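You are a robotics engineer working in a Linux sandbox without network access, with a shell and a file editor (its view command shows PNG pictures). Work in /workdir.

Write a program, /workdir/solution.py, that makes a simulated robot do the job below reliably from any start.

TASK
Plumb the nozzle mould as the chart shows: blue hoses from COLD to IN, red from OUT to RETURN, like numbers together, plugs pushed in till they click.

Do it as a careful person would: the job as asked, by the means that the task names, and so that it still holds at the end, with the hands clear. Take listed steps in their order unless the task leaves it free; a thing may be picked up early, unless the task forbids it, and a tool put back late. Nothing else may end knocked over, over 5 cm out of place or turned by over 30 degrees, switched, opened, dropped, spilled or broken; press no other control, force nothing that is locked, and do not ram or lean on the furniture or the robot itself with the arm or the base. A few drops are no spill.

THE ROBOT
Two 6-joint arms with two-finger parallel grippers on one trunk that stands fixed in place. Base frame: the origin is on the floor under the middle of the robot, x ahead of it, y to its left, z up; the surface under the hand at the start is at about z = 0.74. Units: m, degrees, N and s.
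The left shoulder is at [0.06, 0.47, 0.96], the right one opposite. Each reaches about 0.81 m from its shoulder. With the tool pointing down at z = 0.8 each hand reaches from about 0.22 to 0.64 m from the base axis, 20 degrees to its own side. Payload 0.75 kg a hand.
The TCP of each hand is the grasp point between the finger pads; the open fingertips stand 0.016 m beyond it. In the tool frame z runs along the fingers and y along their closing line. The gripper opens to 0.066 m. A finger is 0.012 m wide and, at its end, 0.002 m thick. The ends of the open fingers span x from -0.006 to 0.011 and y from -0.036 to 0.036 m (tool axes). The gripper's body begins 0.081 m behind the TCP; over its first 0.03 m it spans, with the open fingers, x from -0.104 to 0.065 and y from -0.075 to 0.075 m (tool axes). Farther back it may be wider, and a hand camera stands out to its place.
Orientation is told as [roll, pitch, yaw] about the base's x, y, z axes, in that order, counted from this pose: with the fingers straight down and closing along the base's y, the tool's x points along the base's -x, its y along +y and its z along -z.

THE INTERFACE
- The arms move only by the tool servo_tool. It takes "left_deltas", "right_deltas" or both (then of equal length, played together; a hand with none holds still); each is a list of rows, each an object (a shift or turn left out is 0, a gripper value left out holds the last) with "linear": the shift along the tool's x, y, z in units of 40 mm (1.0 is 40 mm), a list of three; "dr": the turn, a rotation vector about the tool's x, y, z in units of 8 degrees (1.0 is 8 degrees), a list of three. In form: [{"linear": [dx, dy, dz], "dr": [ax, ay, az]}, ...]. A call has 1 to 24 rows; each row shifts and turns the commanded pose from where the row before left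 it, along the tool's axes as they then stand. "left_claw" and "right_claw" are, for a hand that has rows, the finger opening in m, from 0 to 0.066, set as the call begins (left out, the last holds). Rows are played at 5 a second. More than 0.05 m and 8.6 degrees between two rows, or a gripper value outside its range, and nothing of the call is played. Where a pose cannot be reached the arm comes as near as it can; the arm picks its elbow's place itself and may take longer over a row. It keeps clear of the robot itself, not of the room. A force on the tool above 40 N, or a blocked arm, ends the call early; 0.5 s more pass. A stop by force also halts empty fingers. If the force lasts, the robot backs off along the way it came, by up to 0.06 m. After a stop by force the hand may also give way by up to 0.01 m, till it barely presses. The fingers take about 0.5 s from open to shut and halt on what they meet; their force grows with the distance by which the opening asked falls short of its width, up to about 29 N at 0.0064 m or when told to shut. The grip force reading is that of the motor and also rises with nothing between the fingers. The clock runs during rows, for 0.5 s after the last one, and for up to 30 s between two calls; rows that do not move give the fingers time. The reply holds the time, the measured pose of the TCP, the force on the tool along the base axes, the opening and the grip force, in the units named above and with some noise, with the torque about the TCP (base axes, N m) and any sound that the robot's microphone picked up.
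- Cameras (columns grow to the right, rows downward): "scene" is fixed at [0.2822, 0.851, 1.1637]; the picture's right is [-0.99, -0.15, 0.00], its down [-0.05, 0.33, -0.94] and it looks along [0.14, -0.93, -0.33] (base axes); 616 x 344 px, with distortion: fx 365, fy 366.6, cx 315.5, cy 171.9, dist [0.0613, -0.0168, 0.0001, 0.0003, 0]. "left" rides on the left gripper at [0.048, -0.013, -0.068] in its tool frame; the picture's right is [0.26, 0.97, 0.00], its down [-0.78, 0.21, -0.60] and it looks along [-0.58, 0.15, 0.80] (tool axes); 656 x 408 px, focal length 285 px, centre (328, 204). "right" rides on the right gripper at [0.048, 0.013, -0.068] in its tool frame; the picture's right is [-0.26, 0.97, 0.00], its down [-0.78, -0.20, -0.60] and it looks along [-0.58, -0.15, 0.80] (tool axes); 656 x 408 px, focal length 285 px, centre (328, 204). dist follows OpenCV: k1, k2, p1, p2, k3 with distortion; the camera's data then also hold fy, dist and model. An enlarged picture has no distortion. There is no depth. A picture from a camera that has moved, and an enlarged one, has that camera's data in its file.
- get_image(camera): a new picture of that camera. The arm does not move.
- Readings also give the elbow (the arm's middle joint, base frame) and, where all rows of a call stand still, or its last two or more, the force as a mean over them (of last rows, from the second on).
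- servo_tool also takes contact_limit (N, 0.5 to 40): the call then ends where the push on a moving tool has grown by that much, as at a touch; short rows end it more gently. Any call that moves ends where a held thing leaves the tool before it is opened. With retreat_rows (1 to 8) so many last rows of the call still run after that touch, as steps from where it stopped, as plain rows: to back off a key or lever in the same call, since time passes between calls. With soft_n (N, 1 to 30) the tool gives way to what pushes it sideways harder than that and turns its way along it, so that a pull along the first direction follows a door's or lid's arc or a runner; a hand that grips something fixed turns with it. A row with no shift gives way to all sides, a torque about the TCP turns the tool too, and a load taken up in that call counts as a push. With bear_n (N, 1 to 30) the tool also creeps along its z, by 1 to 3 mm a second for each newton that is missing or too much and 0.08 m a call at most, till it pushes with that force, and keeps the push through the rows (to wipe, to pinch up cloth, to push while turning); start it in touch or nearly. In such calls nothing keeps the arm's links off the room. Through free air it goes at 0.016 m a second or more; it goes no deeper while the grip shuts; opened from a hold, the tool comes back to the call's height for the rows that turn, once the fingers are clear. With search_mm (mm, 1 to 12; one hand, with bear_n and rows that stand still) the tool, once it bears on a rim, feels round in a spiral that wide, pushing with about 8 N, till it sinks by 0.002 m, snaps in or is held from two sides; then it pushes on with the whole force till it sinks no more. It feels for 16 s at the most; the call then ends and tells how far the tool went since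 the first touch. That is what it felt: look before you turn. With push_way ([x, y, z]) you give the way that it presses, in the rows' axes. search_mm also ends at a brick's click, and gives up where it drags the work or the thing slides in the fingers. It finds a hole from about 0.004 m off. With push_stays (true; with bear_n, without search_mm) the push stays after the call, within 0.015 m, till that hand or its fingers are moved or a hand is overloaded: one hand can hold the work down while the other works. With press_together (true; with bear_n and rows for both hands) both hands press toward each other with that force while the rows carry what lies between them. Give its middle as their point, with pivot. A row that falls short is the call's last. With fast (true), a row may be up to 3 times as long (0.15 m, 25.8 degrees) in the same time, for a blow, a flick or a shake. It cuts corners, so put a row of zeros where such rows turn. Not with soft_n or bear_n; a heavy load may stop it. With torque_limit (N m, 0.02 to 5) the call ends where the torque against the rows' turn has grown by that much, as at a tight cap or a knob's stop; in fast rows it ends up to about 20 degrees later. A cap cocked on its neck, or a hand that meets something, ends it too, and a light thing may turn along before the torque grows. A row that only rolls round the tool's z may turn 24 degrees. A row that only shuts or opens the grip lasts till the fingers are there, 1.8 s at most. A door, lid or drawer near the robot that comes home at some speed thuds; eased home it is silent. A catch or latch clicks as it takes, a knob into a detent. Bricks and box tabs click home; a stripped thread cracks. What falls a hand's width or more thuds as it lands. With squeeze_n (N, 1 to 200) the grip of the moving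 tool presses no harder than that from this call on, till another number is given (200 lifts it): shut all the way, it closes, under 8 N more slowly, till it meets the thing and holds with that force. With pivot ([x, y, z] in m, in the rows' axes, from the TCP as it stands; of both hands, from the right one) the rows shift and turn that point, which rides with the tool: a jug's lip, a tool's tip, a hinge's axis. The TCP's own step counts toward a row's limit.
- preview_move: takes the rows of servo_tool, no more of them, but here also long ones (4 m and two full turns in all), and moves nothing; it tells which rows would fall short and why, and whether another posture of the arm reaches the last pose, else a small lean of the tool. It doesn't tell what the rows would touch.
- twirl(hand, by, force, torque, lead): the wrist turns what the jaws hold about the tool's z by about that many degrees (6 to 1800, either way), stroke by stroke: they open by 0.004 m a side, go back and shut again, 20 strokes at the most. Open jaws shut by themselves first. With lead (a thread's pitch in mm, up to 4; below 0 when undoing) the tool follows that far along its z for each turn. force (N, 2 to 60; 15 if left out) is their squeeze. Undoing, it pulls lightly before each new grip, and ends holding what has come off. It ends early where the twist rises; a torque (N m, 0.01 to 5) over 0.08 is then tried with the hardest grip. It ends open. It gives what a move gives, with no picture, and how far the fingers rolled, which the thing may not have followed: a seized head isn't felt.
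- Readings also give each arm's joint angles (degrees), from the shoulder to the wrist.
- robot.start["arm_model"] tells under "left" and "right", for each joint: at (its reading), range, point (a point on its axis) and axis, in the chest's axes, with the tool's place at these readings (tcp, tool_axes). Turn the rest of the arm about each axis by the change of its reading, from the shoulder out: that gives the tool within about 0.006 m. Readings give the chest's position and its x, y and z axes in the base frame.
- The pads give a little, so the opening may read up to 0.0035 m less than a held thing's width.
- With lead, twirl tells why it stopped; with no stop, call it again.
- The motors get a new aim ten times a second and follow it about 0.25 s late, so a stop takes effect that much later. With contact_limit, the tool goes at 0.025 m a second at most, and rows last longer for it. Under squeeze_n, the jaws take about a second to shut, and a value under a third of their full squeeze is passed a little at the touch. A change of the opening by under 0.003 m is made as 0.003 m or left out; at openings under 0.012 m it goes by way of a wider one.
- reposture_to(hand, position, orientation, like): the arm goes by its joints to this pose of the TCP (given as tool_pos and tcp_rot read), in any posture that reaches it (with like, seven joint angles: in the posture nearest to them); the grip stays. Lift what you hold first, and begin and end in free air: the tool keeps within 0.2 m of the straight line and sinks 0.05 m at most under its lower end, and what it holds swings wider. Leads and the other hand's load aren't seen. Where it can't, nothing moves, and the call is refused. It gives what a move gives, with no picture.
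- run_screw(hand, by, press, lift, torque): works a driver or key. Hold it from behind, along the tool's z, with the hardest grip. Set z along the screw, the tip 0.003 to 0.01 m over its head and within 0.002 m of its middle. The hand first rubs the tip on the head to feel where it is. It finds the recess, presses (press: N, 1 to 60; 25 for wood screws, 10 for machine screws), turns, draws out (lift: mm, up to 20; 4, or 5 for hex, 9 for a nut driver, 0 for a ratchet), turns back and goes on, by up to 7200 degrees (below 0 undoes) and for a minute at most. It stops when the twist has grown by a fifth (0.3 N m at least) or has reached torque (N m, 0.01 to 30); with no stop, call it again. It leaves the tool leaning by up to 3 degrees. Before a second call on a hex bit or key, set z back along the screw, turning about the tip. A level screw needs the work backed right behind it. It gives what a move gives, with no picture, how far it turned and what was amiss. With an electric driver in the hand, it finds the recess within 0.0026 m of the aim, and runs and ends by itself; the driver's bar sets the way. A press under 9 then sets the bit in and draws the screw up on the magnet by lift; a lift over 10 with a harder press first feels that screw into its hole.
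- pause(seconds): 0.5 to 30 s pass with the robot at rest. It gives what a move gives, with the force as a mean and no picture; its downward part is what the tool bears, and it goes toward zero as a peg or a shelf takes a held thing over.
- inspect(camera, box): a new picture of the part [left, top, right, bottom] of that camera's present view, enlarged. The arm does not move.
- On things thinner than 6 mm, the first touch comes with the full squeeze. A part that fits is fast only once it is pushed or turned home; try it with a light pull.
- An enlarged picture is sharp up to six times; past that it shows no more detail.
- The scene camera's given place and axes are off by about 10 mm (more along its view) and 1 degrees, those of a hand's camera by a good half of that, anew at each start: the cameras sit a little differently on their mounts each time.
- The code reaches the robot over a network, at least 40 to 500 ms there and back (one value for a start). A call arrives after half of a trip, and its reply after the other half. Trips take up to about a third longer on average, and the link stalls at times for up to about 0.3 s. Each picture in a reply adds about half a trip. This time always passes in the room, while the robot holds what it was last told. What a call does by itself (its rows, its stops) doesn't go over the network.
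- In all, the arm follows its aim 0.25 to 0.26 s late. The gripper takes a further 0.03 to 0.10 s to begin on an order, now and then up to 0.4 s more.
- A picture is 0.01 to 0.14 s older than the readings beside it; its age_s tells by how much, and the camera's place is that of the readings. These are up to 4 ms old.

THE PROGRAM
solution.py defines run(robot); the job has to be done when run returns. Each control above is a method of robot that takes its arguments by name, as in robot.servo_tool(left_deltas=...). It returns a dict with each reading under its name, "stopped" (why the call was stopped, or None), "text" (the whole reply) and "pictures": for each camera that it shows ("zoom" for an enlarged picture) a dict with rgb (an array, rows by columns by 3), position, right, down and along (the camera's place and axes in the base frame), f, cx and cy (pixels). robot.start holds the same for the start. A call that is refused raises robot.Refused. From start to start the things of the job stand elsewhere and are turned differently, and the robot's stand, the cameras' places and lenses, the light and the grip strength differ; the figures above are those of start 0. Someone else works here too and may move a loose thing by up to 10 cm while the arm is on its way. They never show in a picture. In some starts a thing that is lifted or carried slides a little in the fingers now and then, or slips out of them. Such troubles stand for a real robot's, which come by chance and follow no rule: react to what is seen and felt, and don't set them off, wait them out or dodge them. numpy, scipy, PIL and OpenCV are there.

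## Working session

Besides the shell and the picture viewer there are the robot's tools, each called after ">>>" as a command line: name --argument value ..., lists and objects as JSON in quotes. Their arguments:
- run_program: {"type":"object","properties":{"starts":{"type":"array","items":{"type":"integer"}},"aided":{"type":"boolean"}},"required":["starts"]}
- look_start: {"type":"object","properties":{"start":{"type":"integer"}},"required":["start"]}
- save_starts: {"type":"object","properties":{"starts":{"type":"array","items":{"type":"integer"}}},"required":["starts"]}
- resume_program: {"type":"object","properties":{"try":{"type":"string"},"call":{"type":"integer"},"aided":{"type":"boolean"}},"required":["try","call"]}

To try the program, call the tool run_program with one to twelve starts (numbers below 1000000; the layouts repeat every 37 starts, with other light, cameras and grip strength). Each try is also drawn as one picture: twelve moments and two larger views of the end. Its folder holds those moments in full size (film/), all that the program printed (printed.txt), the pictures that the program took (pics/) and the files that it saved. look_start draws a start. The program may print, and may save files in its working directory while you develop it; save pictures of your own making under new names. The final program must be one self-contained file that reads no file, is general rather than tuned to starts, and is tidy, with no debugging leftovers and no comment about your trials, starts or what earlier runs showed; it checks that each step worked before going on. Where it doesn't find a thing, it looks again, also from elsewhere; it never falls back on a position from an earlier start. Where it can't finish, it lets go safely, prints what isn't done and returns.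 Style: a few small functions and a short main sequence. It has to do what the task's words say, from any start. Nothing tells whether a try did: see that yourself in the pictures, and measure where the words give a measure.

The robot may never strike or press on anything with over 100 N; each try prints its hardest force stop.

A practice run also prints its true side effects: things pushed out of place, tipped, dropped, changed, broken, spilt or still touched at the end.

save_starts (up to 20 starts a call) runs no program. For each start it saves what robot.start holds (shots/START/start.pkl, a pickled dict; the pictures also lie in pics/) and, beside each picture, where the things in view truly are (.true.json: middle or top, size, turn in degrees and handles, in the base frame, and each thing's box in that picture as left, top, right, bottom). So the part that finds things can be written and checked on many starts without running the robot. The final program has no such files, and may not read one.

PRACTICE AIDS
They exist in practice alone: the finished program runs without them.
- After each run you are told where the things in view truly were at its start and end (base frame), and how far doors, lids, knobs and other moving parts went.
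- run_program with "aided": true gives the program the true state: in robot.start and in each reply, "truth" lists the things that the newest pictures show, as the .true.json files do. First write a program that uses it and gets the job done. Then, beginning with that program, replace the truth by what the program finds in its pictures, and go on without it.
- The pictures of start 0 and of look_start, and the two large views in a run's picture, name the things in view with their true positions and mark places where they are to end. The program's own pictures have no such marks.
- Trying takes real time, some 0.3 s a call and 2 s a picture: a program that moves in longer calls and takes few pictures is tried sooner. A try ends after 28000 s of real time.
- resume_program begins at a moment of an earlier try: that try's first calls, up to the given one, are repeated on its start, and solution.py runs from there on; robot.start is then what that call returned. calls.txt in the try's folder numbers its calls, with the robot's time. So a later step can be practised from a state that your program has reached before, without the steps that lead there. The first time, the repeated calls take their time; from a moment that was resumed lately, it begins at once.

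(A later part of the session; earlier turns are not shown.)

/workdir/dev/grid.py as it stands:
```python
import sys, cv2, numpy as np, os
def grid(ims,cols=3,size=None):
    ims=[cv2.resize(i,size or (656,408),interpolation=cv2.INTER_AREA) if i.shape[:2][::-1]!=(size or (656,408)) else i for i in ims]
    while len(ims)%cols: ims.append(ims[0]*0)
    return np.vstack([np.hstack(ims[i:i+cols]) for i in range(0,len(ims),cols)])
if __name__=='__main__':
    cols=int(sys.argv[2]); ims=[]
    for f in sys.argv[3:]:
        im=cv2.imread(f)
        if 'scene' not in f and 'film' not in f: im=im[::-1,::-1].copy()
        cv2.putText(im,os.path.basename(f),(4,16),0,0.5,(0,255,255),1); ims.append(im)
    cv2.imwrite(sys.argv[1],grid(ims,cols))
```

```bash
cd /workdir; ls; wc -l src/*.py dev/*.py; cat dev/build.sh; cat dev/footer.py; cat dev/lib.py
```

```text
dev
pics
runs
shots
solution.py
src
start0
view
  205 src/a_arm.py
  126 src/b_view.py
  104 src/c_station.py
  131 src/d_hoses.py
  152 src/e_hand.py
   88 src/f_job.py
   12 dev/ba1.py
   58 dev/ba2.py
   92 dev/ba3.py
   32 dev/base.py
   16 dev/col.py
   37 dev/exp1.py
   25 dev/exp2.py
    8 dev/exp3.py
   12 dev/exp4.py
   17 dev/exp5.py
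   33 dev/footer.py
   12 dev/grid.py
   32 dev/kin.py
   33 dev/layouts.py
   29 dev/lib.py
   13 dev/mont.py
   11 dev/showlog.py
    1 dev/st0.py
   16 dev/sv1.py
   12 dev/sv2.py
   13 dev/sv3.py
   15 dev/t2.py
    8 dev/t3.py
   11 dev/t4.py
   19 dev/t5.py
   20 dev/t6.py
   21 dev/t7.py
   14 dev/t_arm.py
   58 dev/vis.py
 1486 total
cd /workdir; cat src/[a-f]_*.py dev/footer.py > solution.py; python3 -m pyflakes solution.py 2>/dev/null; python3 -c "import ast;ast.parse(open('solution.py').read())"


# ---- development harness ----
import pickle as _pk, time as _tm, traceback as _tb
np.set_printoptions(precision=4, suppress=True, linewidth=200)
class _Rec:
    def __init__(s, robot):
        s.r, s.start, s.Refused = robot, robot.start, robot.Refused
        s.log = [('start', {}, s.pack(robot.start))]
    def pack(s, r):
        r = {k: v for k, v in r.items() if k != 'text' or r.get('stopped') or 'short' in v}
        r['pictures'] = {k: {**p, 'rgb': cv2.imencode('.png', p['rgb'], [cv2.IMWRITE_PNG_COMPRESSION, 1])[1]} for k, p in (r.get('pictures') or {}).items()}
        return r
    def __getattr__(s, name):
        def call(**k):
            try: r = getattr(s.r, name)(**k)
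            except s.Refused as e:
                s.log.append((name, k, str(e))); print('REFUSED', name, str(e)[:200]); raise
            s.log.append((name, k, s.pack(r)))
            return r
        return call
def note(tag, *values):
    REC.log.append(('note', tag, values))
    with np.printoptions(precision=3 if tag == 'MOVE' else 1): _notes.write(' '.join([str(len(REC.log) - 1), tag, *map(str, values)]) + '\n'); _notes.flush()
_run = run
def run(robot):
    global REC, _notes
    _notes = open('notes.txt', 'w')
    REC = _Rec(robot); t = _tm.time(); c = _tm.process_time()
    try: _run(REC)
    except Exception: print(_tb.format_exc()[-1500:])
    finally: _pk.dump(REC.log, open('log.pkl', 'wb'))
    print('calls', len(REC.log), 'real', round(_tm.time() - t), 'cpu', round(_tm.process_time() - c))
import pickle,glob,sys,types,cv2,numpy as np,time
sys.path.insert(0,'/workdir/dev')
from grid import grid
np.set_printoptions(precision=4,suppress=True,linewidth=200)
def unpack(r):
    if isinstance(r,dict) and r.get('pictures'):
        r=dict(r); r['pictures']={k:{**p,'rgb':cv2.imdecode(p['rgb'],1)} for k,p in r['pictures'].items()}
    return r
def rundir(run,start=None):
    return sorted(glob.glob(f'/workdir/runs/{int(run):03d}_start'+('*' if start is None else str(start))))[0]
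def load(run,start=None): return pickle.load(open(rundir(run,start)+'/log.pkl','rb'))
def pics(L):
    for i,(n,k,r) in enumerate(L):
        if n in('get_image','inspect'): yield i,k['camera'],list(unpack(r)['pictures'].values())[0]
def show(ims,cols=3,size=None,name='a'):
    cv2.imwrite(f'/workdir/view/{name}.png',grid(ims,cols,size))
def upright(rgb,text='',flip=True):
    im=(rgb[::-1,::-1,::-1] if flip else rgb[...,::-1]).copy(); cv2.putText(im,str(text),(4,18),0,0.6,(0,255,255),1); return im
def source(parts='abcdef'):
    return ''.join(open(f).read() for f in sorted(glob.glob('/workdir/src/*.py')) if f.split('/')[-1][0] in parts)
class Fake:
    "serves one logged picture at a time"
    def __init__(s,L): s.L=L; s.start=unpack(L[0][2]); s.i=0
    def get_image(s,**k): return unpack(s.L[s.i][2])
    inspect=get_image
def view_at(View,arms,i):
    rb=arms[0].robot; L=rb.L; a=arms[L[i][1]['camera']=='right']
    a.reply=next(r for n,k,r in L[i::-1] if isinstance(r,dict) and 'left_tool_pos' in r); rb.i=i
    v=View(a); v.i=i; v.rgb=list(rb.get_image()['pictures'].values())[0]['rgb']; return v
```

```bash
cd /workdir; cat src/a_arm.py src/b_view.py
```

```text
"""Plumbs the nozzle mould: blue hoses from COLD n to IN n, red ones from OUT n to RETURN n."""
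import copy
import itertools

import cv2
import numpy as np
from scipy.ndimage import map_coordinates
from scipy.spatial.distance import cdist
from scipy.spatial.transform import Rotation

UP = np.array([0.0, 0.0, 1.0])
FINGERS_DOWN = np.diag([-1.0, 1.0, -1.0])
JOINTS = [0, 1, 3, 4, 5, 6]                 # the third of the seven readings is no joint
STIFFNESS = np.array([75.0, 265.0, 260.0, 65.0, 175.0, 30.0])       # N m / rad
SLACK = np.radians([0.7, 1.0, 0.6, 0.6, 0.4, 0.7])                  # how far friction lets each joint trail
OPEN, AJAR = 0.066, 0.022
LENS, SIGHT = np.array([0.048, 0.0, -0.068]), np.array([-0.58, 0.0, 0.815])     # in the tool's axes
TABLE, TABLE_COLOUR = 0.74, np.array([1.0, 0.985, 0.935])


def unit(v):
    return v / np.linalg.norm(v, axis=-1, keepdims=True)


def turn(w):
    return cv2.Rodrigues(np.asarray(w, float))[0]


def rotvec(R):
    return Rotation.from_matrix(R).as_rotvec()


def heading(yaw, rise=0.0):
    return np.array([np.cos(yaw) * np.cos(rise), np.sin(yaw) * np.cos(rise), np.sin(rise)])


def attitude(axis, pitch, roll=0.0):
    """Tool axes for holding a rod along axis, leaning back by pitch and sideways by roll."""
    side = unit(np.cross(UP, axis))
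    level = np.column_stack([axis, side, np.cross(axis, side)])
    return level @ Rotation.from_euler("XY", [roll, -pitch], degrees=True).as_matrix() @ FINGERS_DOWN


class Arm:
    """One arm, addressed by its true pose: the readings plus the errors that calibrate() finds."""

    def __init__(self, robot, hand):
        self.robot, self.hand, self.reply = robot, hand, robot.start
        model = robot.start["arm_model"][hand]
        chest, origin = np.array(robot.start["chest axes"]).T, np.array(robot.start["chest position"])
        self.limits = np.radians(np.array(model["range"])[JOINTS])
        self.points = np.array(model["point"])[JOINTS] @ chest.T + origin
        self.axes = unit(np.array(model["axis"])[JOINTS] @ chest.T)
        self.tcp = chest @ model["tcp"] + origin
        self.tool = Rotation.from_matrix(chest @ np.array(model["tool_axes"]).T).as_matrix()
        self.tcp, self.tool, self.points, self.axes = self.chain(-np.radians(np.array(model["at"])[JOINTS]))
        self.errors = np.zeros(12)          # joint offsets, camera shift, camera turn
        self.command = self.joints()
        self.sounds = []
        self.side = np.sign(self.points[0, 1])
        pixels = robot.start["pictures"][hand]["rgb"].reshape(-1, 3)
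        table = np.median(pixels[pixels.min(1) > np.percentile(pixels.min(1), 70)], axis=0)
        self.white = (table / table[0] / TABLE_COLOUR).astype(np.float32)

    def chain(self, q):
        """TCP, tool axes, and a point and the axis of each joint at the angles q."""
        R, t, points, axes = np.eye(3), np.zeros(3), [], []
        for point, axis, angle in zip(self.points, self.axes, q):
            points.append(R @ point + t)
            axes.append(R @ axis)
            R = R @ turn(axis * angle)
            t = points[-1] - R @ point
        return R @ self.tcp + t, R @ self.tool, np.array(points), np.array(axes)

    def jacobian(self, q):
        p, _, points, axes = self.chain(q)
        return np.vstack([np.cross(axes, p - points).T, axes.T])

    def solve(self, p, R, flip=1):
        """Joint angles for a pose, elbow up, wrist bent to the side flip; None out of reach."""
        shoulder, elbow, wrist = self.points[[1, 2, 4]]
        goal = p + R @ self.tool.T @ (wrist - self.tcp) - shoulder
        upper, fore = elbow - shoulder, wrist - elbow
        a, b = np.linalg.norm(upper), np.linalg.norm(fore)
        bend = (goal @ goal - a * a - b * b) / (2 * a * b)
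        if abs(bend) > 0.995:
            return None

        def angle(axis, u, v):
            return np.arctan2(axis @ np.cross(u, v), u @ v - (u @ axis) * (v @ axis))

        q1 = angle(self.axes[0], np.cross(self.axes[1], UP), goal)
        q3 = np.arccos(bend) - angle(self.axes[2], upper, fore)
        swing, fold = turn(self.axes[0] * q1), turn(self.axes[2] * q3)
        q2 = angle(self.axes[1], upper + fold @ fore, swing.T @ goal)
        rest = (swing @ turn(self.axes[1] * q2) @ fold).T @ R @ self.tool.T
        frame = np.column_stack([self.axes[3], self.axes[4], np.cross(self.axes[3], self.axes[4])])
        m = frame.T @ rest @ frame
        q = np.array([q1, q2, q3, np.arctan2(flip * m[1, 0], -flip * m[2, 0]),
                      flip * np.arccos(np.clip(m[0, 0], -1, 1)), np.arctan2(flip * m[0, 1], flip * m[0, 2])])
        return self.polish(q, p, R)

    def polish(self, q, p, R):
        for _ in range(2):
            at, axes = self.chain(q)[:2]
            J = self.jacobian(q)
            q = q + np.linalg.solve(J.T @ J + 1e-5 * np.eye(6), J.T @ np.r_[p - at, rotvec(R @ axes.T)])
        return q

    def ease(self, p, R):
        """Degrees to spare at a pose before a joint's limit, a straight elbow or a straight wrist."""
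        q = self.solve(p, R)
        if q is None:
            return -90.0
        spare = np.degrees(np.r_[q - self.limits[:, 0], self.limits[:, 1] - q, q[2], q[4]])
        return (spare - np.r_[np.zeros(12), 20, 8]).min()

    def joints(self):
        """The motors' angles, sharpened by the finer reading of the tool's pose."""
        q = np.radians(np.array(self.reply[self.hand + "_joint angles"])[JOINTS])
        R = Rotation.from_euler("xyz", self.reply[self.hand + "_tcp_rot"], degrees=True).as_matrix()
        return self.polish(q, np.array(self.reply[self.hand + "_tool_pos"]), R @ FINGERS_DOWN)

    def pose(self):
        return self.chain(self.joints() + self.errors[:6])[:2]

    def width(self):
        return self.reply[self.hand + "_grip_width"]

    def play(self, path, claw=None, **options):
        """Commands a row for each set of motor angles in path; False if the call was stopped."""
        if claw is not None:
            options[self.hand + "_claw"] = claw
        rows, (p, R) = [], self.chain(self.command)[:2]
        for p1, R1 in (self.chain(q)[:2] for q in path):
            shift, twist = (p1 - p) / 0.04, rotvec(R.T @ R1)
            parts = int(max(np.linalg.norm(shift), np.linalg.norm(twist) / 0.14)) + 1
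            for _ in range(parts):
                rows.append({"linear": (R.T @ shift / parts).tolist(), "dr": (np.degrees(twist) / 8 / parts).tolist()})
                R = R @ turn(twist / parts)
            p = p1
        for i in range(0, len(rows), 24):
            self.reply = self.robot.servo_tool(**{self.hand + "_deltas": rows[i:i + 24]}, **options)
            self.sounds.append(str(self.reply.get("heard", "")))
            if self.reply["stopped"]:
                self.command = self.joints()
                return False
        self.command = path[-1]
        return True

    def line(self, q0, q1, step):
        """Angles that take the TCP straight from q0 to q1 while the wrist's joints turn evenly."""
        (p0, R0), (p1, R1) = self.chain(q0)[:2], self.chain(q1)[:2]
        n = int(max(np.linalg.norm(p1 - p0) / step, np.abs(q1 - q0).max() / 0.12,
                    np.linalg.norm(rotvec(R0.T @ R1)) / 0.1)) + 1
        path = []
        for share in np.arange(1, n + 1) / n:
            q = q0 + share * (q1 - q0)
            for _ in range(3):
                J = self.jacobian(q)[:3, :3]
                miss = p0 + share * (p1 - p0) - self.chain(q)[0]
                q[:3] += np.linalg.solve(J.T @ J + 1e-4 * np.eye(3), J.T @ miss)
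            path.append(q)
        return path

    def go(self, *poses, step=0.035, **options):
        """Moves through true poses (position, tool axes); False if it did not get there."""
        path = [self.command]
        for p, R in poses:
            q = self.solve(p, R)
            if q is None:
                return False
            path += self.line(path[-1], q - self.errors[:6], step)
        return self.play(path[1:], **options)

    def aim(self, p, R):
        return self.solve(p, R) - self.errors[:6]

    def glide(self, p, R, way, lag=None):
        """Backs off and slides up to a pose along way, so that each joint trails by an amount that repeats.

        Takes the lag that the last glide gave, and gives a better one."""
        goal = self.aim(p, R)
        rates = np.linalg.solve(self.jacobian(goal), np.r_[way, 0, 0, 0])
        if lag is None:
            self.drag = np.sign(rates) * SLACK
            lag = self.drag
        behind = goal + lag - 0.012 * rates - 2.2 * self.drag
        self.play(self.line(self.command, behind, 0.02) + [behind] + list(np.linspace(behind, goal + lag, 6)[1:]))
        return lag + goal - self.joints()

    def slide(self, p, R, lag, step=0.004, **options):
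        """Goes on from a glide, along the same way."""
        return self.play(self.line(self.command, self.aim(p, R) + lag, step), **options)

    def grip(self, opening):
        return self.play([self.command] * 3, claw=opening)

    def sync(self):
        """Makes the robot's commanded pose the one that is kept here."""
        p, R = self.chain(self.joints())[:2]
        self.reply = self.robot.reposture_to(
            hand=self.hand, position=p.tolist(), like=self.reply[self.hand + "_joint angles"],
            orientation=Rotation.from_matrix(R @ FINGERS_DOWN).as_euler("xyz", degrees=True).tolist())
        self.command = self.polish(self.joints(), p, R)


class View:
    """A hand camera's picture, as maps of how blue, red and brassy each pixel is."""

    def __init__(self, arm, box=None):
        robot = arm.robot
        reply = robot.get_image(camera=arm.hand) if box is None else robot.inspect(camera=arm.hand, box=box)
        picture = next(iter(reply["pictures"].values()))
        self.arm, self.q = arm, arm.joints()
        p, R = arm.chain(self.q)[:2]
        axes = Rotation.from_matrix(np.column_stack([picture[k] for k in ("right", "down", "along")]))
        self.mount = R.T @ (picture["position"] - p), R.T @ axes.as_matrix()
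        self.f, self.centre = picture["f"], np.array([picture["cx"], picture["cy"]]) - 0.5
        self.size = np.array(picture["rgb"].shape[1::-1])
        r, g, b = cv2.split(cv2.GaussianBlur(picture["rgb"] / arm.white, (0, 0), 0.7))
        top = np.maximum(np.maximum(r, g), b)
        self.maps = {"blue": np.minimum(b - r, 2 * (b - g)) / (top + 25), "light": top,
                     "red": np.minimum(r - g, r - 2 * g + b) / (top + 25),
                     "brass": (np.minimum(r, g) - b) / (top + 25)}
        self.place(arm.errors)
        if box is None:
            arm.whole = self

    def place(self, errors):
        p, R = self.arm.chain(self.q + errors[:6])[:2]
        self.origin, self.axes = p + R @ (self.mount[0] + errors[6:9]), R @ turn(errors[9:]) @ self.mount[1]

    def pixel(self, points):
        local = (points - self.origin) @ self.axes
        return local[..., :2] / np.maximum(local[..., 2:], 1e-3) * self.f + self.centre

    def point(self, pixel, height):
        """Where the line of sight through a pixel comes down to a height."""
        ray = self.axes @ np.r_[(pixel - self.centre) / self.f, 1.0]
        return self.origin + ray * (height - self.origin[2]) / min(ray[2], -1e-3)

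    def sample(self, name, pixels):
        return map_coordinates(self.maps[name], [pixels[..., 1], pixels[..., 0]], order=1, cval=np.nan)

    def edges(self, outline, reach):
        """For each point of an outline: the nearest edge of its colour, the way across it, and whether there is one."""
        names, points, outward, tangents = outline
        pixels = self.pixel(points)
        across = unit(self.pixel(points + 1e-4 * tangents) - pixels)[:, ::-1] * [1, -1]
        across *= np.sign(((self.pixel(points + 1e-4 * outward) - pixels) * across).sum(1, keepdims=True))
        reach = reach * self.f / np.linalg.norm(points[0] - self.origin) + 1
        blur = 3 + int(self.f / 500)
        steps = np.arange(-2 * int(reach) - 2 * blur, 2 * int(reach) + 2 * blur + 1) / 2
        lines = pixels[:, None] + steps[:, None] * across[:, None]
        profiles = np.zeros(lines.shape[:2])
        for name in set(names):
            profiles[names == name] = self.sample(name, lines[names == name])
        drop = np.nan_to_num(profiles[:, :-2 * blur] - profiles[:, 2 * blur:])
        steps, rows = steps[blur:-blur], np.arange(len(points))
        best = np.clip(np.argmax(drop * (1 - 0.4 * np.abs(steps) / reach), axis=1), 1, len(steps) - 2)
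        a, b, c = (drop[rows, best + i] for i in (-1, 0, 1))
        shift = steps[best] + np.clip(0.25 * (a - c) / np.minimum(a - 2 * b + c, -1e-6), -0.5, 0.5)
        return pixels + shift[:, None] * across, across, (b > 0.12) & (profiles[rows, best] > 0.2)

    def rings(self):
        """The middles of the whole brass rings."""
        outlines, tree = cv2.findContours(np.uint8(self.maps["brass"] > 0.2), cv2.RETR_CCOMP, cv2.CHAIN_APPROX_NONE)
        found = []
        for i, outline in enumerate(outlines):
            outer = cv2.moments(outline)
            if tree[0, i, 3] >= 0 and outer["m00"] > 4:
                inner, outer = outer, cv2.moments(outlines[tree[0, i, 3]])
                a, b = (np.array([m["m10"], m["m01"]]) / m["m00"] for m in (outer, inner))
                if inner["m00"] > 0.08 * outer["m00"] and np.linalg.norm(a - b) < 0.06 * outer["m00"] ** 0.5:
                    found.append(a)
        return found


def fit(misses, guess, spread, start=None, rounds=6):
    """Robust least squares: makes misses(x), given in units of their usual size, small near guess."""
    x = np.array(guess if start is None else start, float)
    for _ in range(rounds):
        r = misses(x)
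        J = np.array([misses(x + 1e-4 * step) - r for step in np.diag(spread)]).T / 1e-4
        weights = 1 / (1 + (r / max(1.5, 2 * np.median(np.abs(r)))) ** 2)
        x -= spread * np.linalg.solve(J.T * weights @ J + np.eye(len(x)), J.T @ (weights * r) + (x - guess) / spread)
    return x


def fit_outline(views, outline, guess, spread, reaches, start=None):
    """Moves outline(x, view) onto the edges in the views; gives x and the share of it that the best view confirms."""
    x = np.array(guess if start is None else start, float)
    for reach in reaches:
        found = [view.edges(outline(x, view), reach) for view in views]

        def misses(x):
            return [((view.pixel(outline(x, view)[1]) - edge) * across).sum(1)[ok] / (0.6 + view.f / 1000)
                    for view, (edge, across, ok) in zip(views, found)]

        if not any(ok.any() for _, _, ok in found):
            return x, 0.0
        x = fit(lambda x: np.concatenate(misses(x)), guess, spread, x, 2)
    return x, max(np.sum(np.abs(miss) < 1.5) for miss in misses(x)) / len(found[0][2])


def look_at(arm, target, distance, yaw, pitch, roll=0):
    """Aims the hand's camera at target through the open fingers, leaning as the arm's reach requires."""
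    leans = sorted(itertools.product(range(-20, 41, 10), range(-40, 41, 10)), key=lambda lean: np.hypot(*lean))
    for back, aside in leans:
        R = attitude(heading(yaw), pitch + back, roll + aside)
        p = target - R @ (LENS + distance * SIGHT)
        if p[2] > TABLE + 0.09 and arm.ease(p, R) > 8:
            return arm.go((p, R))
    return False


def zoom(arm, target, width=240):
    """An enlarged view round the place where the hand's camera should see target."""
    whole = copy.copy(arm.whole)
    whole.q = arm.joints()
    whole.place(arm.errors)
    half = whole.size * width / whole.size[0] / 2
    middle = np.clip(whole.pixel(target), half, whole.size - half)
    return View(arm, np.r_[middle - half, middle + half].round().astype(int).tolist())


def park(arm):
    rest = np.array([0.34, 0.48 * arm.side, 1.06])
    if np.linalg.norm(arm.pose()[0] - rest) > 0.03:
        arm.go((rest, attitude(heading(0), 5)))
```

```bash
cd /workdir; cat src/c_station.py src/d_hoses.py
```

```text
ROWS = ["COLD", "IN", "OUT", "RETURN"]                      # three sockets each, from left to right
ROW_PLACES = np.array([0.315, 0.0675, -0.0675, -0.315])     # from the middle of the mould
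SPACING, SOCKET_Z, HEXAGON = 0.045, TABLE + 0.05, 0.0115
# Boxes round a row's middle: inwards, to the left and upwards.
BLOCK, FLANGE = [(0, 0.045), (-0.073, 0.073), (-0.05, 0.06)], [(-0.004, 0.05), (-0.093, 0.093), (-0.05, -0.034)]
MOULD, MOULD_TOP = [(0, 0.13), (-0.087, 0.087), (-0.05, 0.07)], [(-0.015, 0.13), (-0.087, 0.087), (0.07, 0.095)]
TOUR = [(0.3, 0, 0, 0), (0.26, 35, 10, 25), (0.25, 0, 25, 0), (0.26, -35, 10, -25), (0.3, 0, 30, 30), (0.3, 0, 30, -30)]


class Station:
    """The rows of sockets, each with a middle and a heading, fitted together with the arms' errors."""

    def __init__(self, arms):
        self.arms, self.sightings, self.rows = arms, [], None

    def sockets(self, row):
        middle, yaw = self.rows[row, :3], self.rows[row, 3]
        return middle + np.outer([1, 0, -1], SPACING * heading(yaw + np.pi / 2))

    def frame(self, row):
        yaw = self.rows[row, 3]
        return np.array([heading(yaw), heading(yaw + np.pi / 2), UP])

    def faces(self):
        """The corners of the coloured parts: the two blocks and the mould's labelled face."""
        for row in range(4):
            box = BLOCK if row in (0, 3) else [(0, 0.001), (-0.07, 0.07), (-0.015, 0.035)]
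            yield self.rows[row, :3] + np.array(list(itertools.product(*box))) @ self.frame(row)

    def clearance(self, points):
        """How far the nearest of some points is from the blocks and the mould."""
        gaps = []
        for row in range(4):
            local = (points - self.rows[row, :3]) @ self.frame(row).T
            for box in np.array([BLOCK, FLANGE] if row in (0, 3) else [MOULD, MOULD_TOP]):
                gaps.append(np.maximum(box[:, 0] - local, local - box[:, 1]).max(1).min())
        return min(gaps)

    def refine(self, view, socket):
        """Where a close view puts a socket, and the share of its hexagon's edge that was found."""
        row, number = socket
        angles = np.radians(np.arange(7) * 60)
        corners = HEXAGON * np.column_stack([0 * angles, np.sin(angles), np.cos(angles)]) @ self.frame(row)
        sides = [("brass", a + share * (b - a), a + b, b - a) for a, b in zip(corners, corners[1:]) for share in (0.25, 0.5, 0.75)]
        names, points, outward, tangents = map(np.array, zip(*sides))
        return fit_outline([view], lambda x, view: (names, x + points, unit(outward), unit(tangents)),
                           self.sockets(row)[number], np.array([0.0007, 0.002, 0.002]), (0.003, 0.001))

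    def note(self, view):
        """Keeps each row that the view shows whole; the colour round a socket or of its label tells the row."""
        patch = np.array([[0, y, z] for y in np.linspace(-0.012, 0.012, 9) for z in (-0.003, 0, 0.003)])
        found = [[] for _ in ROWS]
        for pixel in view.rings():
            p = view.point(pixel, SOCKET_Z)
            for row, colour, height in (0, "blue", -0.02), (3, "red", -0.02), (1, "blue", 0.023), (2, "red", 0.023):
                if np.mean(view.sample(colour, view.pixel(p + patch + height * UP)) > 0.25) > 0.3:
                    found[row].append((p, pixel))
                    break
        for row, rings in enumerate(found):
            if len(rings) == 3:
                points, pixels = map(np.array, zip(*sorted(rings, key=lambda ring: -ring[0][1])))
                if np.allclose(np.linalg.norm(np.diff(points, axis=0), axis=1), SPACING, rtol=0.25):
                    self.sightings.append((view, row, pixels))

    def calibrate(self):
        """Fits rows, joint offsets and camera mounts to all sightings; gives the usual miss in radians."""
        def unpack(x):
            self.rows = np.column_stack([x[24:27] + np.outer(ROW_PLACES, heading(x[27] + np.pi / 2)), np.full(4, x[27])])
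            self.rows += x[28:].reshape(3, 4)[[0, 1, 1, 2]]
            for arm, errors in zip(self.arms, x[:24].reshape(2, 12)):
                arm.errors = errors.copy()
            for view in {view for view, _, _ in self.sightings}:
                view.place(view.arm.errors)

        def misses(x):
            unpack(x)
            return np.ravel([(view.pixel(self.sockets(row)) - pixels) / view.f for view, row, pixels in self.sightings])

        middles = [view.point(pixels[1], SOCKET_Z) - [0, ROW_PLACES[row], 0] for view, row, pixels in self.sightings]
        guess = np.r_[np.zeros(24), np.median(middles, axis=0), np.zeros(13)]
        spread = np.r_[([0.015, 0.008, 0.008, 0.05, 0.03, 0.04] + [0.006] * 3 + [0.008] * 3) * 2,
                       0.1, 0.1, 0.001, 0.1, [0.001, 0.001, 0.0002, 0.004] * 3]
        x = fit(lambda x: misses(x) / 0.002, guess, spread)
        return np.median(np.abs(misses(x)))

    def survey(self):
        """Finds the rows from afar, then has each arm view its own two from several sides."""
        for y, arm in itertools.product((0.2, 0.32, 0.08, 0.44), self.arms):
            if not self.sightings:
                arm.go((np.array([0.28, y * arm.side, 1.0]), attitude(heading(0), 10)))
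                self.note(View(arm, [128, 80, 528, 330]))
                park(arm)
        if not self.sightings:
            return False
        for arm, rows in zip(self.arms, [(0, 1), (3, 2)]):
            for row in rows:
                self.calibrate()
                for distance, yaw, pitch, roll in TOUR:
                    if look_at(arm, self.rows[row, :3], distance, self.rows[row, 3] + np.radians(yaw), pitch, roll):
                        self.note(View(arm, [168, 104, 488, 303]))
            park(arm)
        return self.calibrate() < 0.002


# A plug along its axis, from its middle: brass nose, coloured body, steel ferrule, then the hose.
TIP, FRONT, REAR, NECK = 0.019, 0.005, -0.019, -0.026
NOSE_R, BODY_R, FERRULE_R, HOSE_R = 0.0035, 0.0076, 0.0056, 0.0045
HOSE_LENGTH = 0.356


def plug_outline(middle, axis, colour, view):
    """Points on the edges of a plug as the view sees them, with their colours, outward ways and tangents."""
    eye = view.origin - middle
    near = unit(eye - (eye @ axis) * axis)
    side, parts = np.cross(axis, near), []
    for name, radius, ends in ("brass", NOSE_R, (0.012, TIP - 0.001)), (colour, BODY_R, (REAR + 0.002, FRONT - 0.002)):
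        for sign in 1, -1:
            out = unit(sign * side + near * radius / (eye @ near))
            parts += [(name, middle + s * axis + radius * out, out, axis) for s in np.linspace(*ends, 7)]
    for name, radius, s, way in (("brass", NOSE_R, TIP, 1), (colour, BODY_R, FRONT, 1),
                                 (colour, FERRULE_R, REAR, -1), (colour, HOSE_R, NECK, 1)):
        half = -1 if s > 0 and eye @ axis > s else 1
        for angle in np.linspace(-0.9, 0.9, 7):
            out = half * np.cos(angle) * near + np.sin(angle) * side
            parts.append((name, middle + s * axis + radius * out, way * axis, np.cross(axis, out)))
    return [np.array(column) for column in zip(*parts)]


class Plug:
    """A hose's end: where its middle is, where its nose points, and the socket (row, number) that it is in."""

    def __init__(self, colour, middle, axis, socket=None):
        self.colour, self.middle, self.axis, self.socket = colour, middle, axis, socket

    def refine(self, views, reaches, spread=(0.003, 0.003, 0.001, 0.1, 0.03)):
        """Fits the plug to its edges in the views; gives the share of them that were found."""
        guess = np.r_[self.middle, np.arctan2(self.axis[1], self.axis[0]), np.arcsin(self.axis[2])]
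        x, share = fit_outline(views, lambda x, view: plug_outline(x[:3], heading(*x[3:]), self.colour, view),
                               guess, np.array(spread), reaches)
        self.middle, self.axis = x[:3], heading(*x[3:])
        return share


class Scan:
    """Views of the table from above, and what they show of one colour's hoses."""

    def __init__(self, views, colour, station):
        self.views, self.colour = views, colour
        for view in views:
            coloured = view.maps[colour] > 0.25
            hidden = (view.maps["light"] < 0.42 * np.percentile(view.maps["light"], 85)) & ~coloured
            hidden = np.uint8(hidden & (view.maps["brass"] < 0.2))
            hidden = cv2.dilate(cv2.morphologyEx(hidden, cv2.MORPH_OPEN, np.ones((7, 7))), np.ones((5, 5)))
            for corners in station.faces():
                cv2.fillConvexPoly(hidden, cv2.convexHull(np.int32(view.pixel(corners).clip(-2000, 2000))), 1)
            inside, outside = (cv2.distanceTransform(np.uint8(m), cv2.DIST_L2, 5) for m in (coloured, ~coloured))
            view.maps["depth"] = np.where(hidden, np.nan, cv2.GaussianBlur(inside - outside, (0, 0), 0.7))
            view.maps["seen"] = np.where(hidden, np.nan, 1.0)

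    def likeness(self, middles, axes):
        """How well the views agree with a plug at each of these poses, from 0 to 1."""
        marks = [("brass", 1, 3, [(s, 0, NOSE_R / 2) for s in (0.011, 0.014, 0.017)]),
                 (self.colour, 1, 3, [(s, t, 0.004) for s in (-0.015, -0.007, 0.002) for t in (-0.005, 0, 0.005)]),
                 (self.colour, 0, 1, [(-0.0225, 0, FERRULE_R)]),
                 (self.colour, 1, 1, [(s, 0, 0.002) for s in (-0.031, -0.037)]),
                 (self.colour, 0, 1, [(s, t, 0) for s in (-0.007, 0.014) for t in (-0.011, 0.011)])]
        frames = np.stack([axes, unit(np.cross(UP, axes)), np.broadcast_to(UP, axes.shape)], axis=1)
        score = 0
        for name, wanted, weight, points in marks:
            pixels = [view.pixel(middles[:, None] + np.array(points) @ frames) for view in self.views]
            values = np.array([view.sample(name, at) * view.sample("seen", at) for view, at in zip(self.views, pixels)])
            agree = 1 - np.abs(np.clip((values - 0.1) / 0.2, 0, 1) - wanted)
            score += weight * ((np.nansum(agree, 0) + 0.02) / (np.isfinite(agree).sum(0) + 0.1)).mean(1)
        return score / 9

    def plugs(self):
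        """The loose plugs: each brassy spot is tried as the nose of one."""
        yaws, heights, backs = (a.ravel() for a in np.meshgrid(np.radians(np.arange(0, 360, 8)),
                                                               [0.008, 0.013, 0.018, 0.026], [0.011, 0.013, 0.015]))
        axes, found = heading(yaws, 0 * yaws).T, []
        for view in self.views:
            _, _, stats, spots = cv2.connectedComponentsWithStats(np.uint8(view.maps["brass"] * view.maps["seen"] > 0.2))
            for spot in spots[1:][stats[1:, cv2.CC_STAT_AREA] >= 5]:
                middles = view.point(spot, TABLE + heights[:, None]) - backs[:, None] * axes
                scores = self.likeness(middles, axes) - 2 * (heights - 0.008)
                found.append((scores.max(), Plug(self.colour, middles[scores.argmax()], axes[scores.argmax()])))
        plugs = []
        for score, plug in sorted(found, key=lambda pair: -pair[0]):
            if score > 0.65 and all(np.linalg.norm(plug.middle - other.middle) > 0.013 for other in plugs):
                plug.score = score
                plug.share = plug.refine(self.views, (0.003, 0.002))
                plugs.append(plug)
        return plugs

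    def absence(self, points):
        """How far the views put each point off a hose's middle line: 0 on it, 1 at its edge."""
        off = np.array([1 - view.sample("depth", view.pixel(points)) / view.f / HOSE_R
                        * ((points - view.origin) @ view.axes[:, 2]) for view in self.views])
        off = np.clip(off, 0, 2) ** 2
        return (np.nansum(off, 0) + 0.05) / (np.isfinite(off).sum(0) + 0.1)

    def follow(self, plug, steps=14):
        """The likeliest courses of half a hose from a plug on: their costs, points and last directions."""
        step = HOSE_LENGTH / 2 / steps
        bends, climbs = (np.radians(a.ravel()) for a in np.meshgrid(np.arange(-24, 25, 3), [-10, -4, 0, 4, 10]))
        paths = (plug.middle + NECK * plug.axis)[None, None]
        yaw, rise = np.array([np.arctan2(-plug.axis[1], -plug.axis[0])]), np.array([np.arcsin(-plug.axis[2])])
        cost, curve = np.zeros(1), np.zeros(1)
        for i in range(steps):
            parent = np.repeat(np.arange(len(cost)), len(bends))
            bend, climb = np.tile(bends, len(cost)), np.tile(climbs, len(cost))
            yaw, rise, curve = yaw[parent] + bend, rise[parent] + climb, curve[parent]
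            points = paths[parent, -1] + step * heading(yaw, rise).T
            lift = points[:, 2] - TABLE - HOSE_R
            cost = cost[parent] + ((bend - curve) / 0.15) ** 2 + (climb / 0.15) ** 2 + 4 * self.absence(points)
            cost += (np.minimum(lift, 0) / 0.003) ** 2 + 4 * lift
            cells = np.round(np.column_stack([points / [0.002, 0.002, 0.004], yaw / 0.08])) @ [1, 1e3, 1e6, 1e9]
            order = np.argsort(cost)[:6000]
            keep = order[np.sort(np.unique(cells[order], return_index=True)[1])[:400]]
            paths = np.concatenate([paths[parent[keep]], points[keep, None]], axis=1)
            cost, yaw, rise, curve = cost[keep], yaw[keep], rise[keep], (0.7 * curve + 0.3 * bend)[keep]
        return cost, paths, heading(yaw, rise).T

    def links(self, plugs):
        """For each two plugs, the cost and course of the likeliest hose between them."""
        halves, links = [self.follow(plug) for plug in plugs], {}
        for i, j in itertools.combinations(range(len(plugs)), 2):
            (cost_i, paths_i, ways_i), (cost_j, paths_j, ways_j) = halves[i], halves[j]
            cost = (cost_i[:, None] + cost_j + cdist(paths_i[:, -1], paths_j[:, -1], "sqeuclidean") / 0.003 ** 2
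                    + cdist(ways_i, -ways_j, "sqeuclidean") / 0.15 ** 2)
            a, b = np.unravel_index(cost.argmin(), cost.shape)
            links[i, j] = cost[a, b], np.vstack([paths_i[a], paths_j[b, -2::-1]])
        return links
```

```bash
cd /workdir; cat src/e_hand.py src/f_job.py
```

```text
# Points on the hand with its fingers ajar, in the tool's axes; the first four are the fingertips.
HAND = np.array([(x, sign * y, z) for x, y, z in [
    (0, 13, 16), (10, 13, 16), (-7, 21, 0), (14, 21, 0), (-16, 30, -20), (-16, 13, -20), (20, 30, -20), (-28, 37, -48),
    (-28, 15, -48), (32, 37, -45), (-22, 76, -74), (-22, 50, -74), (-22, 20, -74), (22, 76, -74), (0, 76, -74),
    (-33, 76, -100), (-33, 30, -100), (-100, 31, -95), (-113, 31, -120), (-62, 31, -112), (60, 22, -70)]
    for sign in (1, -1)]) / 1000
GRIP_POINT, GRIP_AT = np.array([0, 0, 0.0105]), -0.009      # this point of the tool goes to this place on a plug
CARRY_Z = TABLE + 0.095


def holding(middle, axis, pitch, roll):
    """The tool's pose for holding a plug, with the fingertips no lower than the table."""
    R = attitude(axis, pitch, roll)
    p = middle + GRIP_AT * axis - R @ GRIP_POINT
    return p + R[:, 2] / R[2, 2] * max(0, TABLE - (p + HAND[:4] @ R.T)[:, 2].min()), R


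def strain(arm, station, p, R):
    """Zero for an easy pose with room to spare, 100 or more for one that will not do."""
    ease, room = arm.ease(p, R), station.clearance(p + HAND @ R.T)
    return max(0, 20 - ease) + 3000 * max(0, 0.008 - room) + 100 * (ease < 3 or room < 0.002)


def choose_hold(station, plug, socket):
    """The strain, arm, pitch and the two rolls that suit both the plug where it lies and the socket."""
    axis = station.frame(socket[0])[0]
    seat = station.sockets(socket[0])[socket[1]] - FRONT * axis
    options = []
    for arm, pitch in itertools.product(station.arms, (20, 25, 30, 35)):
        take = min((strain(arm, station, *holding(plug.middle, plug.axis, pitch, roll)) + abs(roll), roll)
                   for roll in (0, -7, 7, -14, 14))
        put = min((strain(arm, station, *holding(seat, axis, pitch, roll)) + abs(roll) / 2, roll)
                  for roll in (0, -12, 12, -24, 24))
        options.append((take[0] + put[0] + abs(pitch - 24) / 3, arm, pitch, take[1], put[1]))
    return min(options, key=lambda option: option[0])


def holds_plug(arm):
    return abs(arm.width() - 0.015) < 0.0025


def pick(arm, plug, pitch, roll):
    """Takes a plug off the table; gives its middle and axis in the tool's axes, or None."""
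    p, R = holding(plug.middle, plug.axis, pitch, roll)
    if not arm.go((p + 0.1 * UP, R), claw=AJAR):
        return None
    lag = arm.glide(p + 0.05 * UP, R, -UP)
    before = plug.middle
    share = plug.refine([zoom(arm, plug.middle)], (0.005, 0.002, 0.001), (0.003, 0.003, 0.002, 0.1, 0.05))
    note('hover', share, (plug.middle - before) * 1e3, plug.middle, plug.axis)
    if share < 0.45 or np.linalg.norm(plug.middle - before) > 0.009:
        return None
    p, R = holding(plug.middle, plug.axis, pitch, roll)
    for _ in range(3):
        lag = arm.glide(p + 0.022 * UP, R, -UP, lag)
        note('  glide', (arm.pose()[0] - p - 0.022 * UP) * 1e3, np.degrees(lag))
        if np.linalg.norm(arm.pose()[0] - p - 0.022 * UP) < 0.0015:
            break
    arm.slide(p, R, lag)
    note('  down', (arm.pose()[0] - p) * 1e3)
    arm.grip(0.0)
    p, R = arm.pose()
    note('  grip', arm.width(), arm.reply[arm.hand + '_gripper_force'])
    if not holds_plug(arm):
        return None
    return R.T @ (plug.middle - p) * [1, 0, 1], unit(R.T @ plug.axis * [1, 0, 1])


def presenting(held, tip, axis, roll):
    """The tool's pose that puts the held plug's tip at a place and its axis along axis."""
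    middle, own = held
    R = attitude(axis, 0, roll) @ attitude(FINGERS_DOWN @ own, 0).T @ FINGERS_DOWN
    return tip - R @ (middle + TIP * own), R


def tip_of(arm, held):
    p, R = arm.pose()
    return p + R @ (held[0] + TIP * held[1])


def carry(arm, station, held, socket, roll):
    """Lifts the held plug over the other hoses and brings it in front of a socket."""
    axis, place = station.frame(socket[0])[0], station.sockets(socket[0])[socket[1]]
    p, R = arm.pose()
    high = p - max(0, (p - place) @ axis + 0.07) * axis
    high[2] = CARRY_Z
    goal, turned = presenting(held, place - 0.045 * axis, axis, roll)
    return arm.go((p + 0.025 * UP, R), (high, R), (np.r_[goal[:2], CARRY_Z], turned), step=0.02) and holds_plug(arm)


def line_up(arm, station, plug, held, socket, roll):
    """Looks at the held plug and the socket together; gives the hold as it is now and the socket's place."""
    axis, place = station.frame(socket[0])[0], station.sockets(socket[0])[socket[1]]
    p, R = presenting(held, place - 0.024 * axis - 0.004 * UP, axis, roll)
    lag = arm.glide(p - 0.004 * arm.side * R[:, 1], R, axis)
    p, R = arm.pose()
    view = zoom(arm, place - 0.04 * axis)
    plug.middle, plug.axis = p + R @ held[0], R @ held[1]
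    share = plug.refine([view], (0.004, 0.002, 0.001), (0.002, 0.002, 0.0015, 0.03, 0.08))
    seen, socket_share = station.refine(view, socket)
    now = R.T @ (plug.middle - p), R.T @ plug.axis
    note('line', round(share, 2), (now[0] - held[0]) * 1e3, np.degrees(now[1] - held[1]), round(socket_share, 2), (seen - place) * 1e3)
    return now, seen if socket_share > 0.4 else place, lag


def enter(arm, held, place, axis, roll, lag):
    """Brings the tip before the hole until it arrives true, then slides it in; True if it went in."""
    for _ in range(6):
        lag = arm.glide(*presenting(held, place - 0.005 * axis, axis, roll), axis, lag)
        off = tip_of(arm, held) - place
        note('  glide', off * 1e3, np.degrees(lag))
        if np.linalg.norm(np.cross(off, axis)) < 0.0006:
            break
    arm.slide(*presenting(held, place + 0.006 * axis, axis, roll), lag, step=0.002)
    note('  enter', (tip_of(arm, held) - place) * 1e3, arm.reply[arm.hand + '_ft_force'])
    if (tip_of(arm, held) - place) @ axis < 0.003:
        return False
    arm.slide(*presenting(held, place + 0.010 * axis, axis, roll), lag, step=0.002)
    return True


def click(arm, held, place, axis):
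    """Pushes straight along the socket, harder step by step, till the plug is heard to snap in."""
    q = arm.joints()
    lever = tip_of(arm, held) - arm.pose()[0]
    give = arm.jacobian(q).T @ np.r_[axis, np.cross(lever, axis)] / STIFFNESS
    arm.sounds.clear()
    for force in 20, 25, 29, 33, 37:
        went = arm.play(list(np.linspace(arm.command, q + force * give, 4)[1:]))
        note('  push', force, (tip_of(arm, held) - place) * 1e3, arm.reply[arm.hand + '_ft_force'], arm.sounds[-1], arm.reply['stopped'])
        if "snap" in "".join(arm.sounds) or not went:
            break
    return "snap" in "".join(arm.sounds)


def let_go(arm):
    """Takes the load off the arm, opens the fingers and draws them up."""
    arm.play([arm.joints()] * 2)
    arm.grip(AJAR + 0.002)
    p, R = arm.pose()
    arm.go((p - 0.04 * R[:, 2], R), (p - 0.08 * R[:, 2] + 0.04 * UP, R), step=0.015)


def insert(arm, station, plug, held, socket, roll):
    axis = station.frame(socket[0])[0]
    for _ in range(4):
        held, place, lag = line_up(arm, station, plug, held, socket, roll)
        if enter(arm, held, place, axis, roll, lag):
            return click(arm, held, place, axis)
    return False


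# For each colour: the mould's row, the block's row, and the order in which the mould's sockets are filled.
CIRCUITS = {"blue": (1, 0, (0, 1, 2)), "red": (2, 3, (2, 1, 0))}


def scan(station, colour):
    """Views one colour's side of the table from above."""
    arm = station.arms[colour == "red"]
    park(station.arms[colour != "red"])
    ahead, left, _ = station.frame(1)
    views, middle = [], station.rows[1:3, :3].mean(0) - 0.15 * ahead - 0.045 * UP
    arm.grip(OPEN)
    for aside in 0.0, 0.15, 0.3, 0.45:
        if look_at(arm, middle + aside * arm.side * left, 0.36, station.rows[1, 3], -10):
            views.append(View(arm))
    return Scan(views, colour, station)


def pairings(ends, links):
    """All ways to pair ends up, with their costs; an end may stay single."""
    if not ends:
        yield 0.0, []
        return
    first, rest = ends[0], ends[1:]
    for cost, pairs in pairings(rest, links):
        yield cost + 60, pairs
    for other in rest:
        if links[first, other][0] < 120:
            for cost, pairs in pairings([end for end in rest if end != other], links):
                yield cost + links[first, other][0], [(first, other), *pairs]


def next_moves(station, colour, filled):
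    """The loose plugs that can go in now, each with its socket, best first."""
    inner, outer, order = CIRCUITS[colour]
    seen = scan(station, colour)
    plugs = seen.plugs()
    for number in order:
        if (inner, number) in filled and (outer, number) not in filled:
            axis = station.frame(inner)[0]
            plugs.append(Plug(colour, station.sockets(inner)[number] - FRONT * axis, axis, (inner, number)))
    links = seen.links(plugs)
    ranked = sorted(pairings(list(range(len(plugs))), links), key=lambda pairing: pairing[0])
    note('scan', len(plugs), [(round(cost), pairs) for cost, pairs in ranked[:2]])
    free = [number for number in order if (inner, number) not in filled]
    moves = []
    for i, j in ranked[0][1]:
        a, b = plugs[i], plugs[j]
        if b.socket and not a.socket:
            moves.append((10 - order.index(b.socket[1]), a, (outer, b.socket[1])))
        elif not b.socket and free:
            a = min(a, b, key=lambda plug: (plug.middle - station.rows[outer, :3]) @ (station.rows[outer, :3] - station.rows[inner, :3]))
            moves.append((-a.middle[0], a, (inner, free[0])))
    return [move[1:] for move in sorted(moves, key=lambda move: move[0])]


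def plumb(station, colour, filled):
    for _ in range(9):
        if sum(row in CIRCUITS[colour][:2] for row, _ in filled) == 6:
            return
        for plug, socket in next_moves(station, colour, filled):
            cost, arm, pitch, take_roll, put_roll = choose_hold(station, plug, socket)
            note('MOVE', plug.middle, socket, round(cost), arm.hand, pitch, take_roll, put_roll)
            if cost < 100:
                park(station.arms[arm is station.arms[0]])
                held = pick(arm, plug, pitch, take_roll)
                if held and carry(arm, station, held, socket, put_roll) and insert(arm, station, plug, held, socket, put_roll):
                    filled.add(socket)
                let_go(arm)
                break


def run(robot):
    arms = [Arm(robot, hand) for hand in ("left", "right")]
    for arm in arms:
        arm.sync()
    for arm in arms:
        park(arm)
        View(arm)
    station, filled = Station(arms), set()
    if station.survey():
        note('cal', station.rows, [arm.errors for arm in arms])
        for colour in CIRCUITS:
            plumb(station, colour, filled)
    for arm in arms:
        park(arm)
    print("filled", len(filled))
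```

```bash
cd /workdir; sh dev/build.sh; echo ok
```

```text
ok
```

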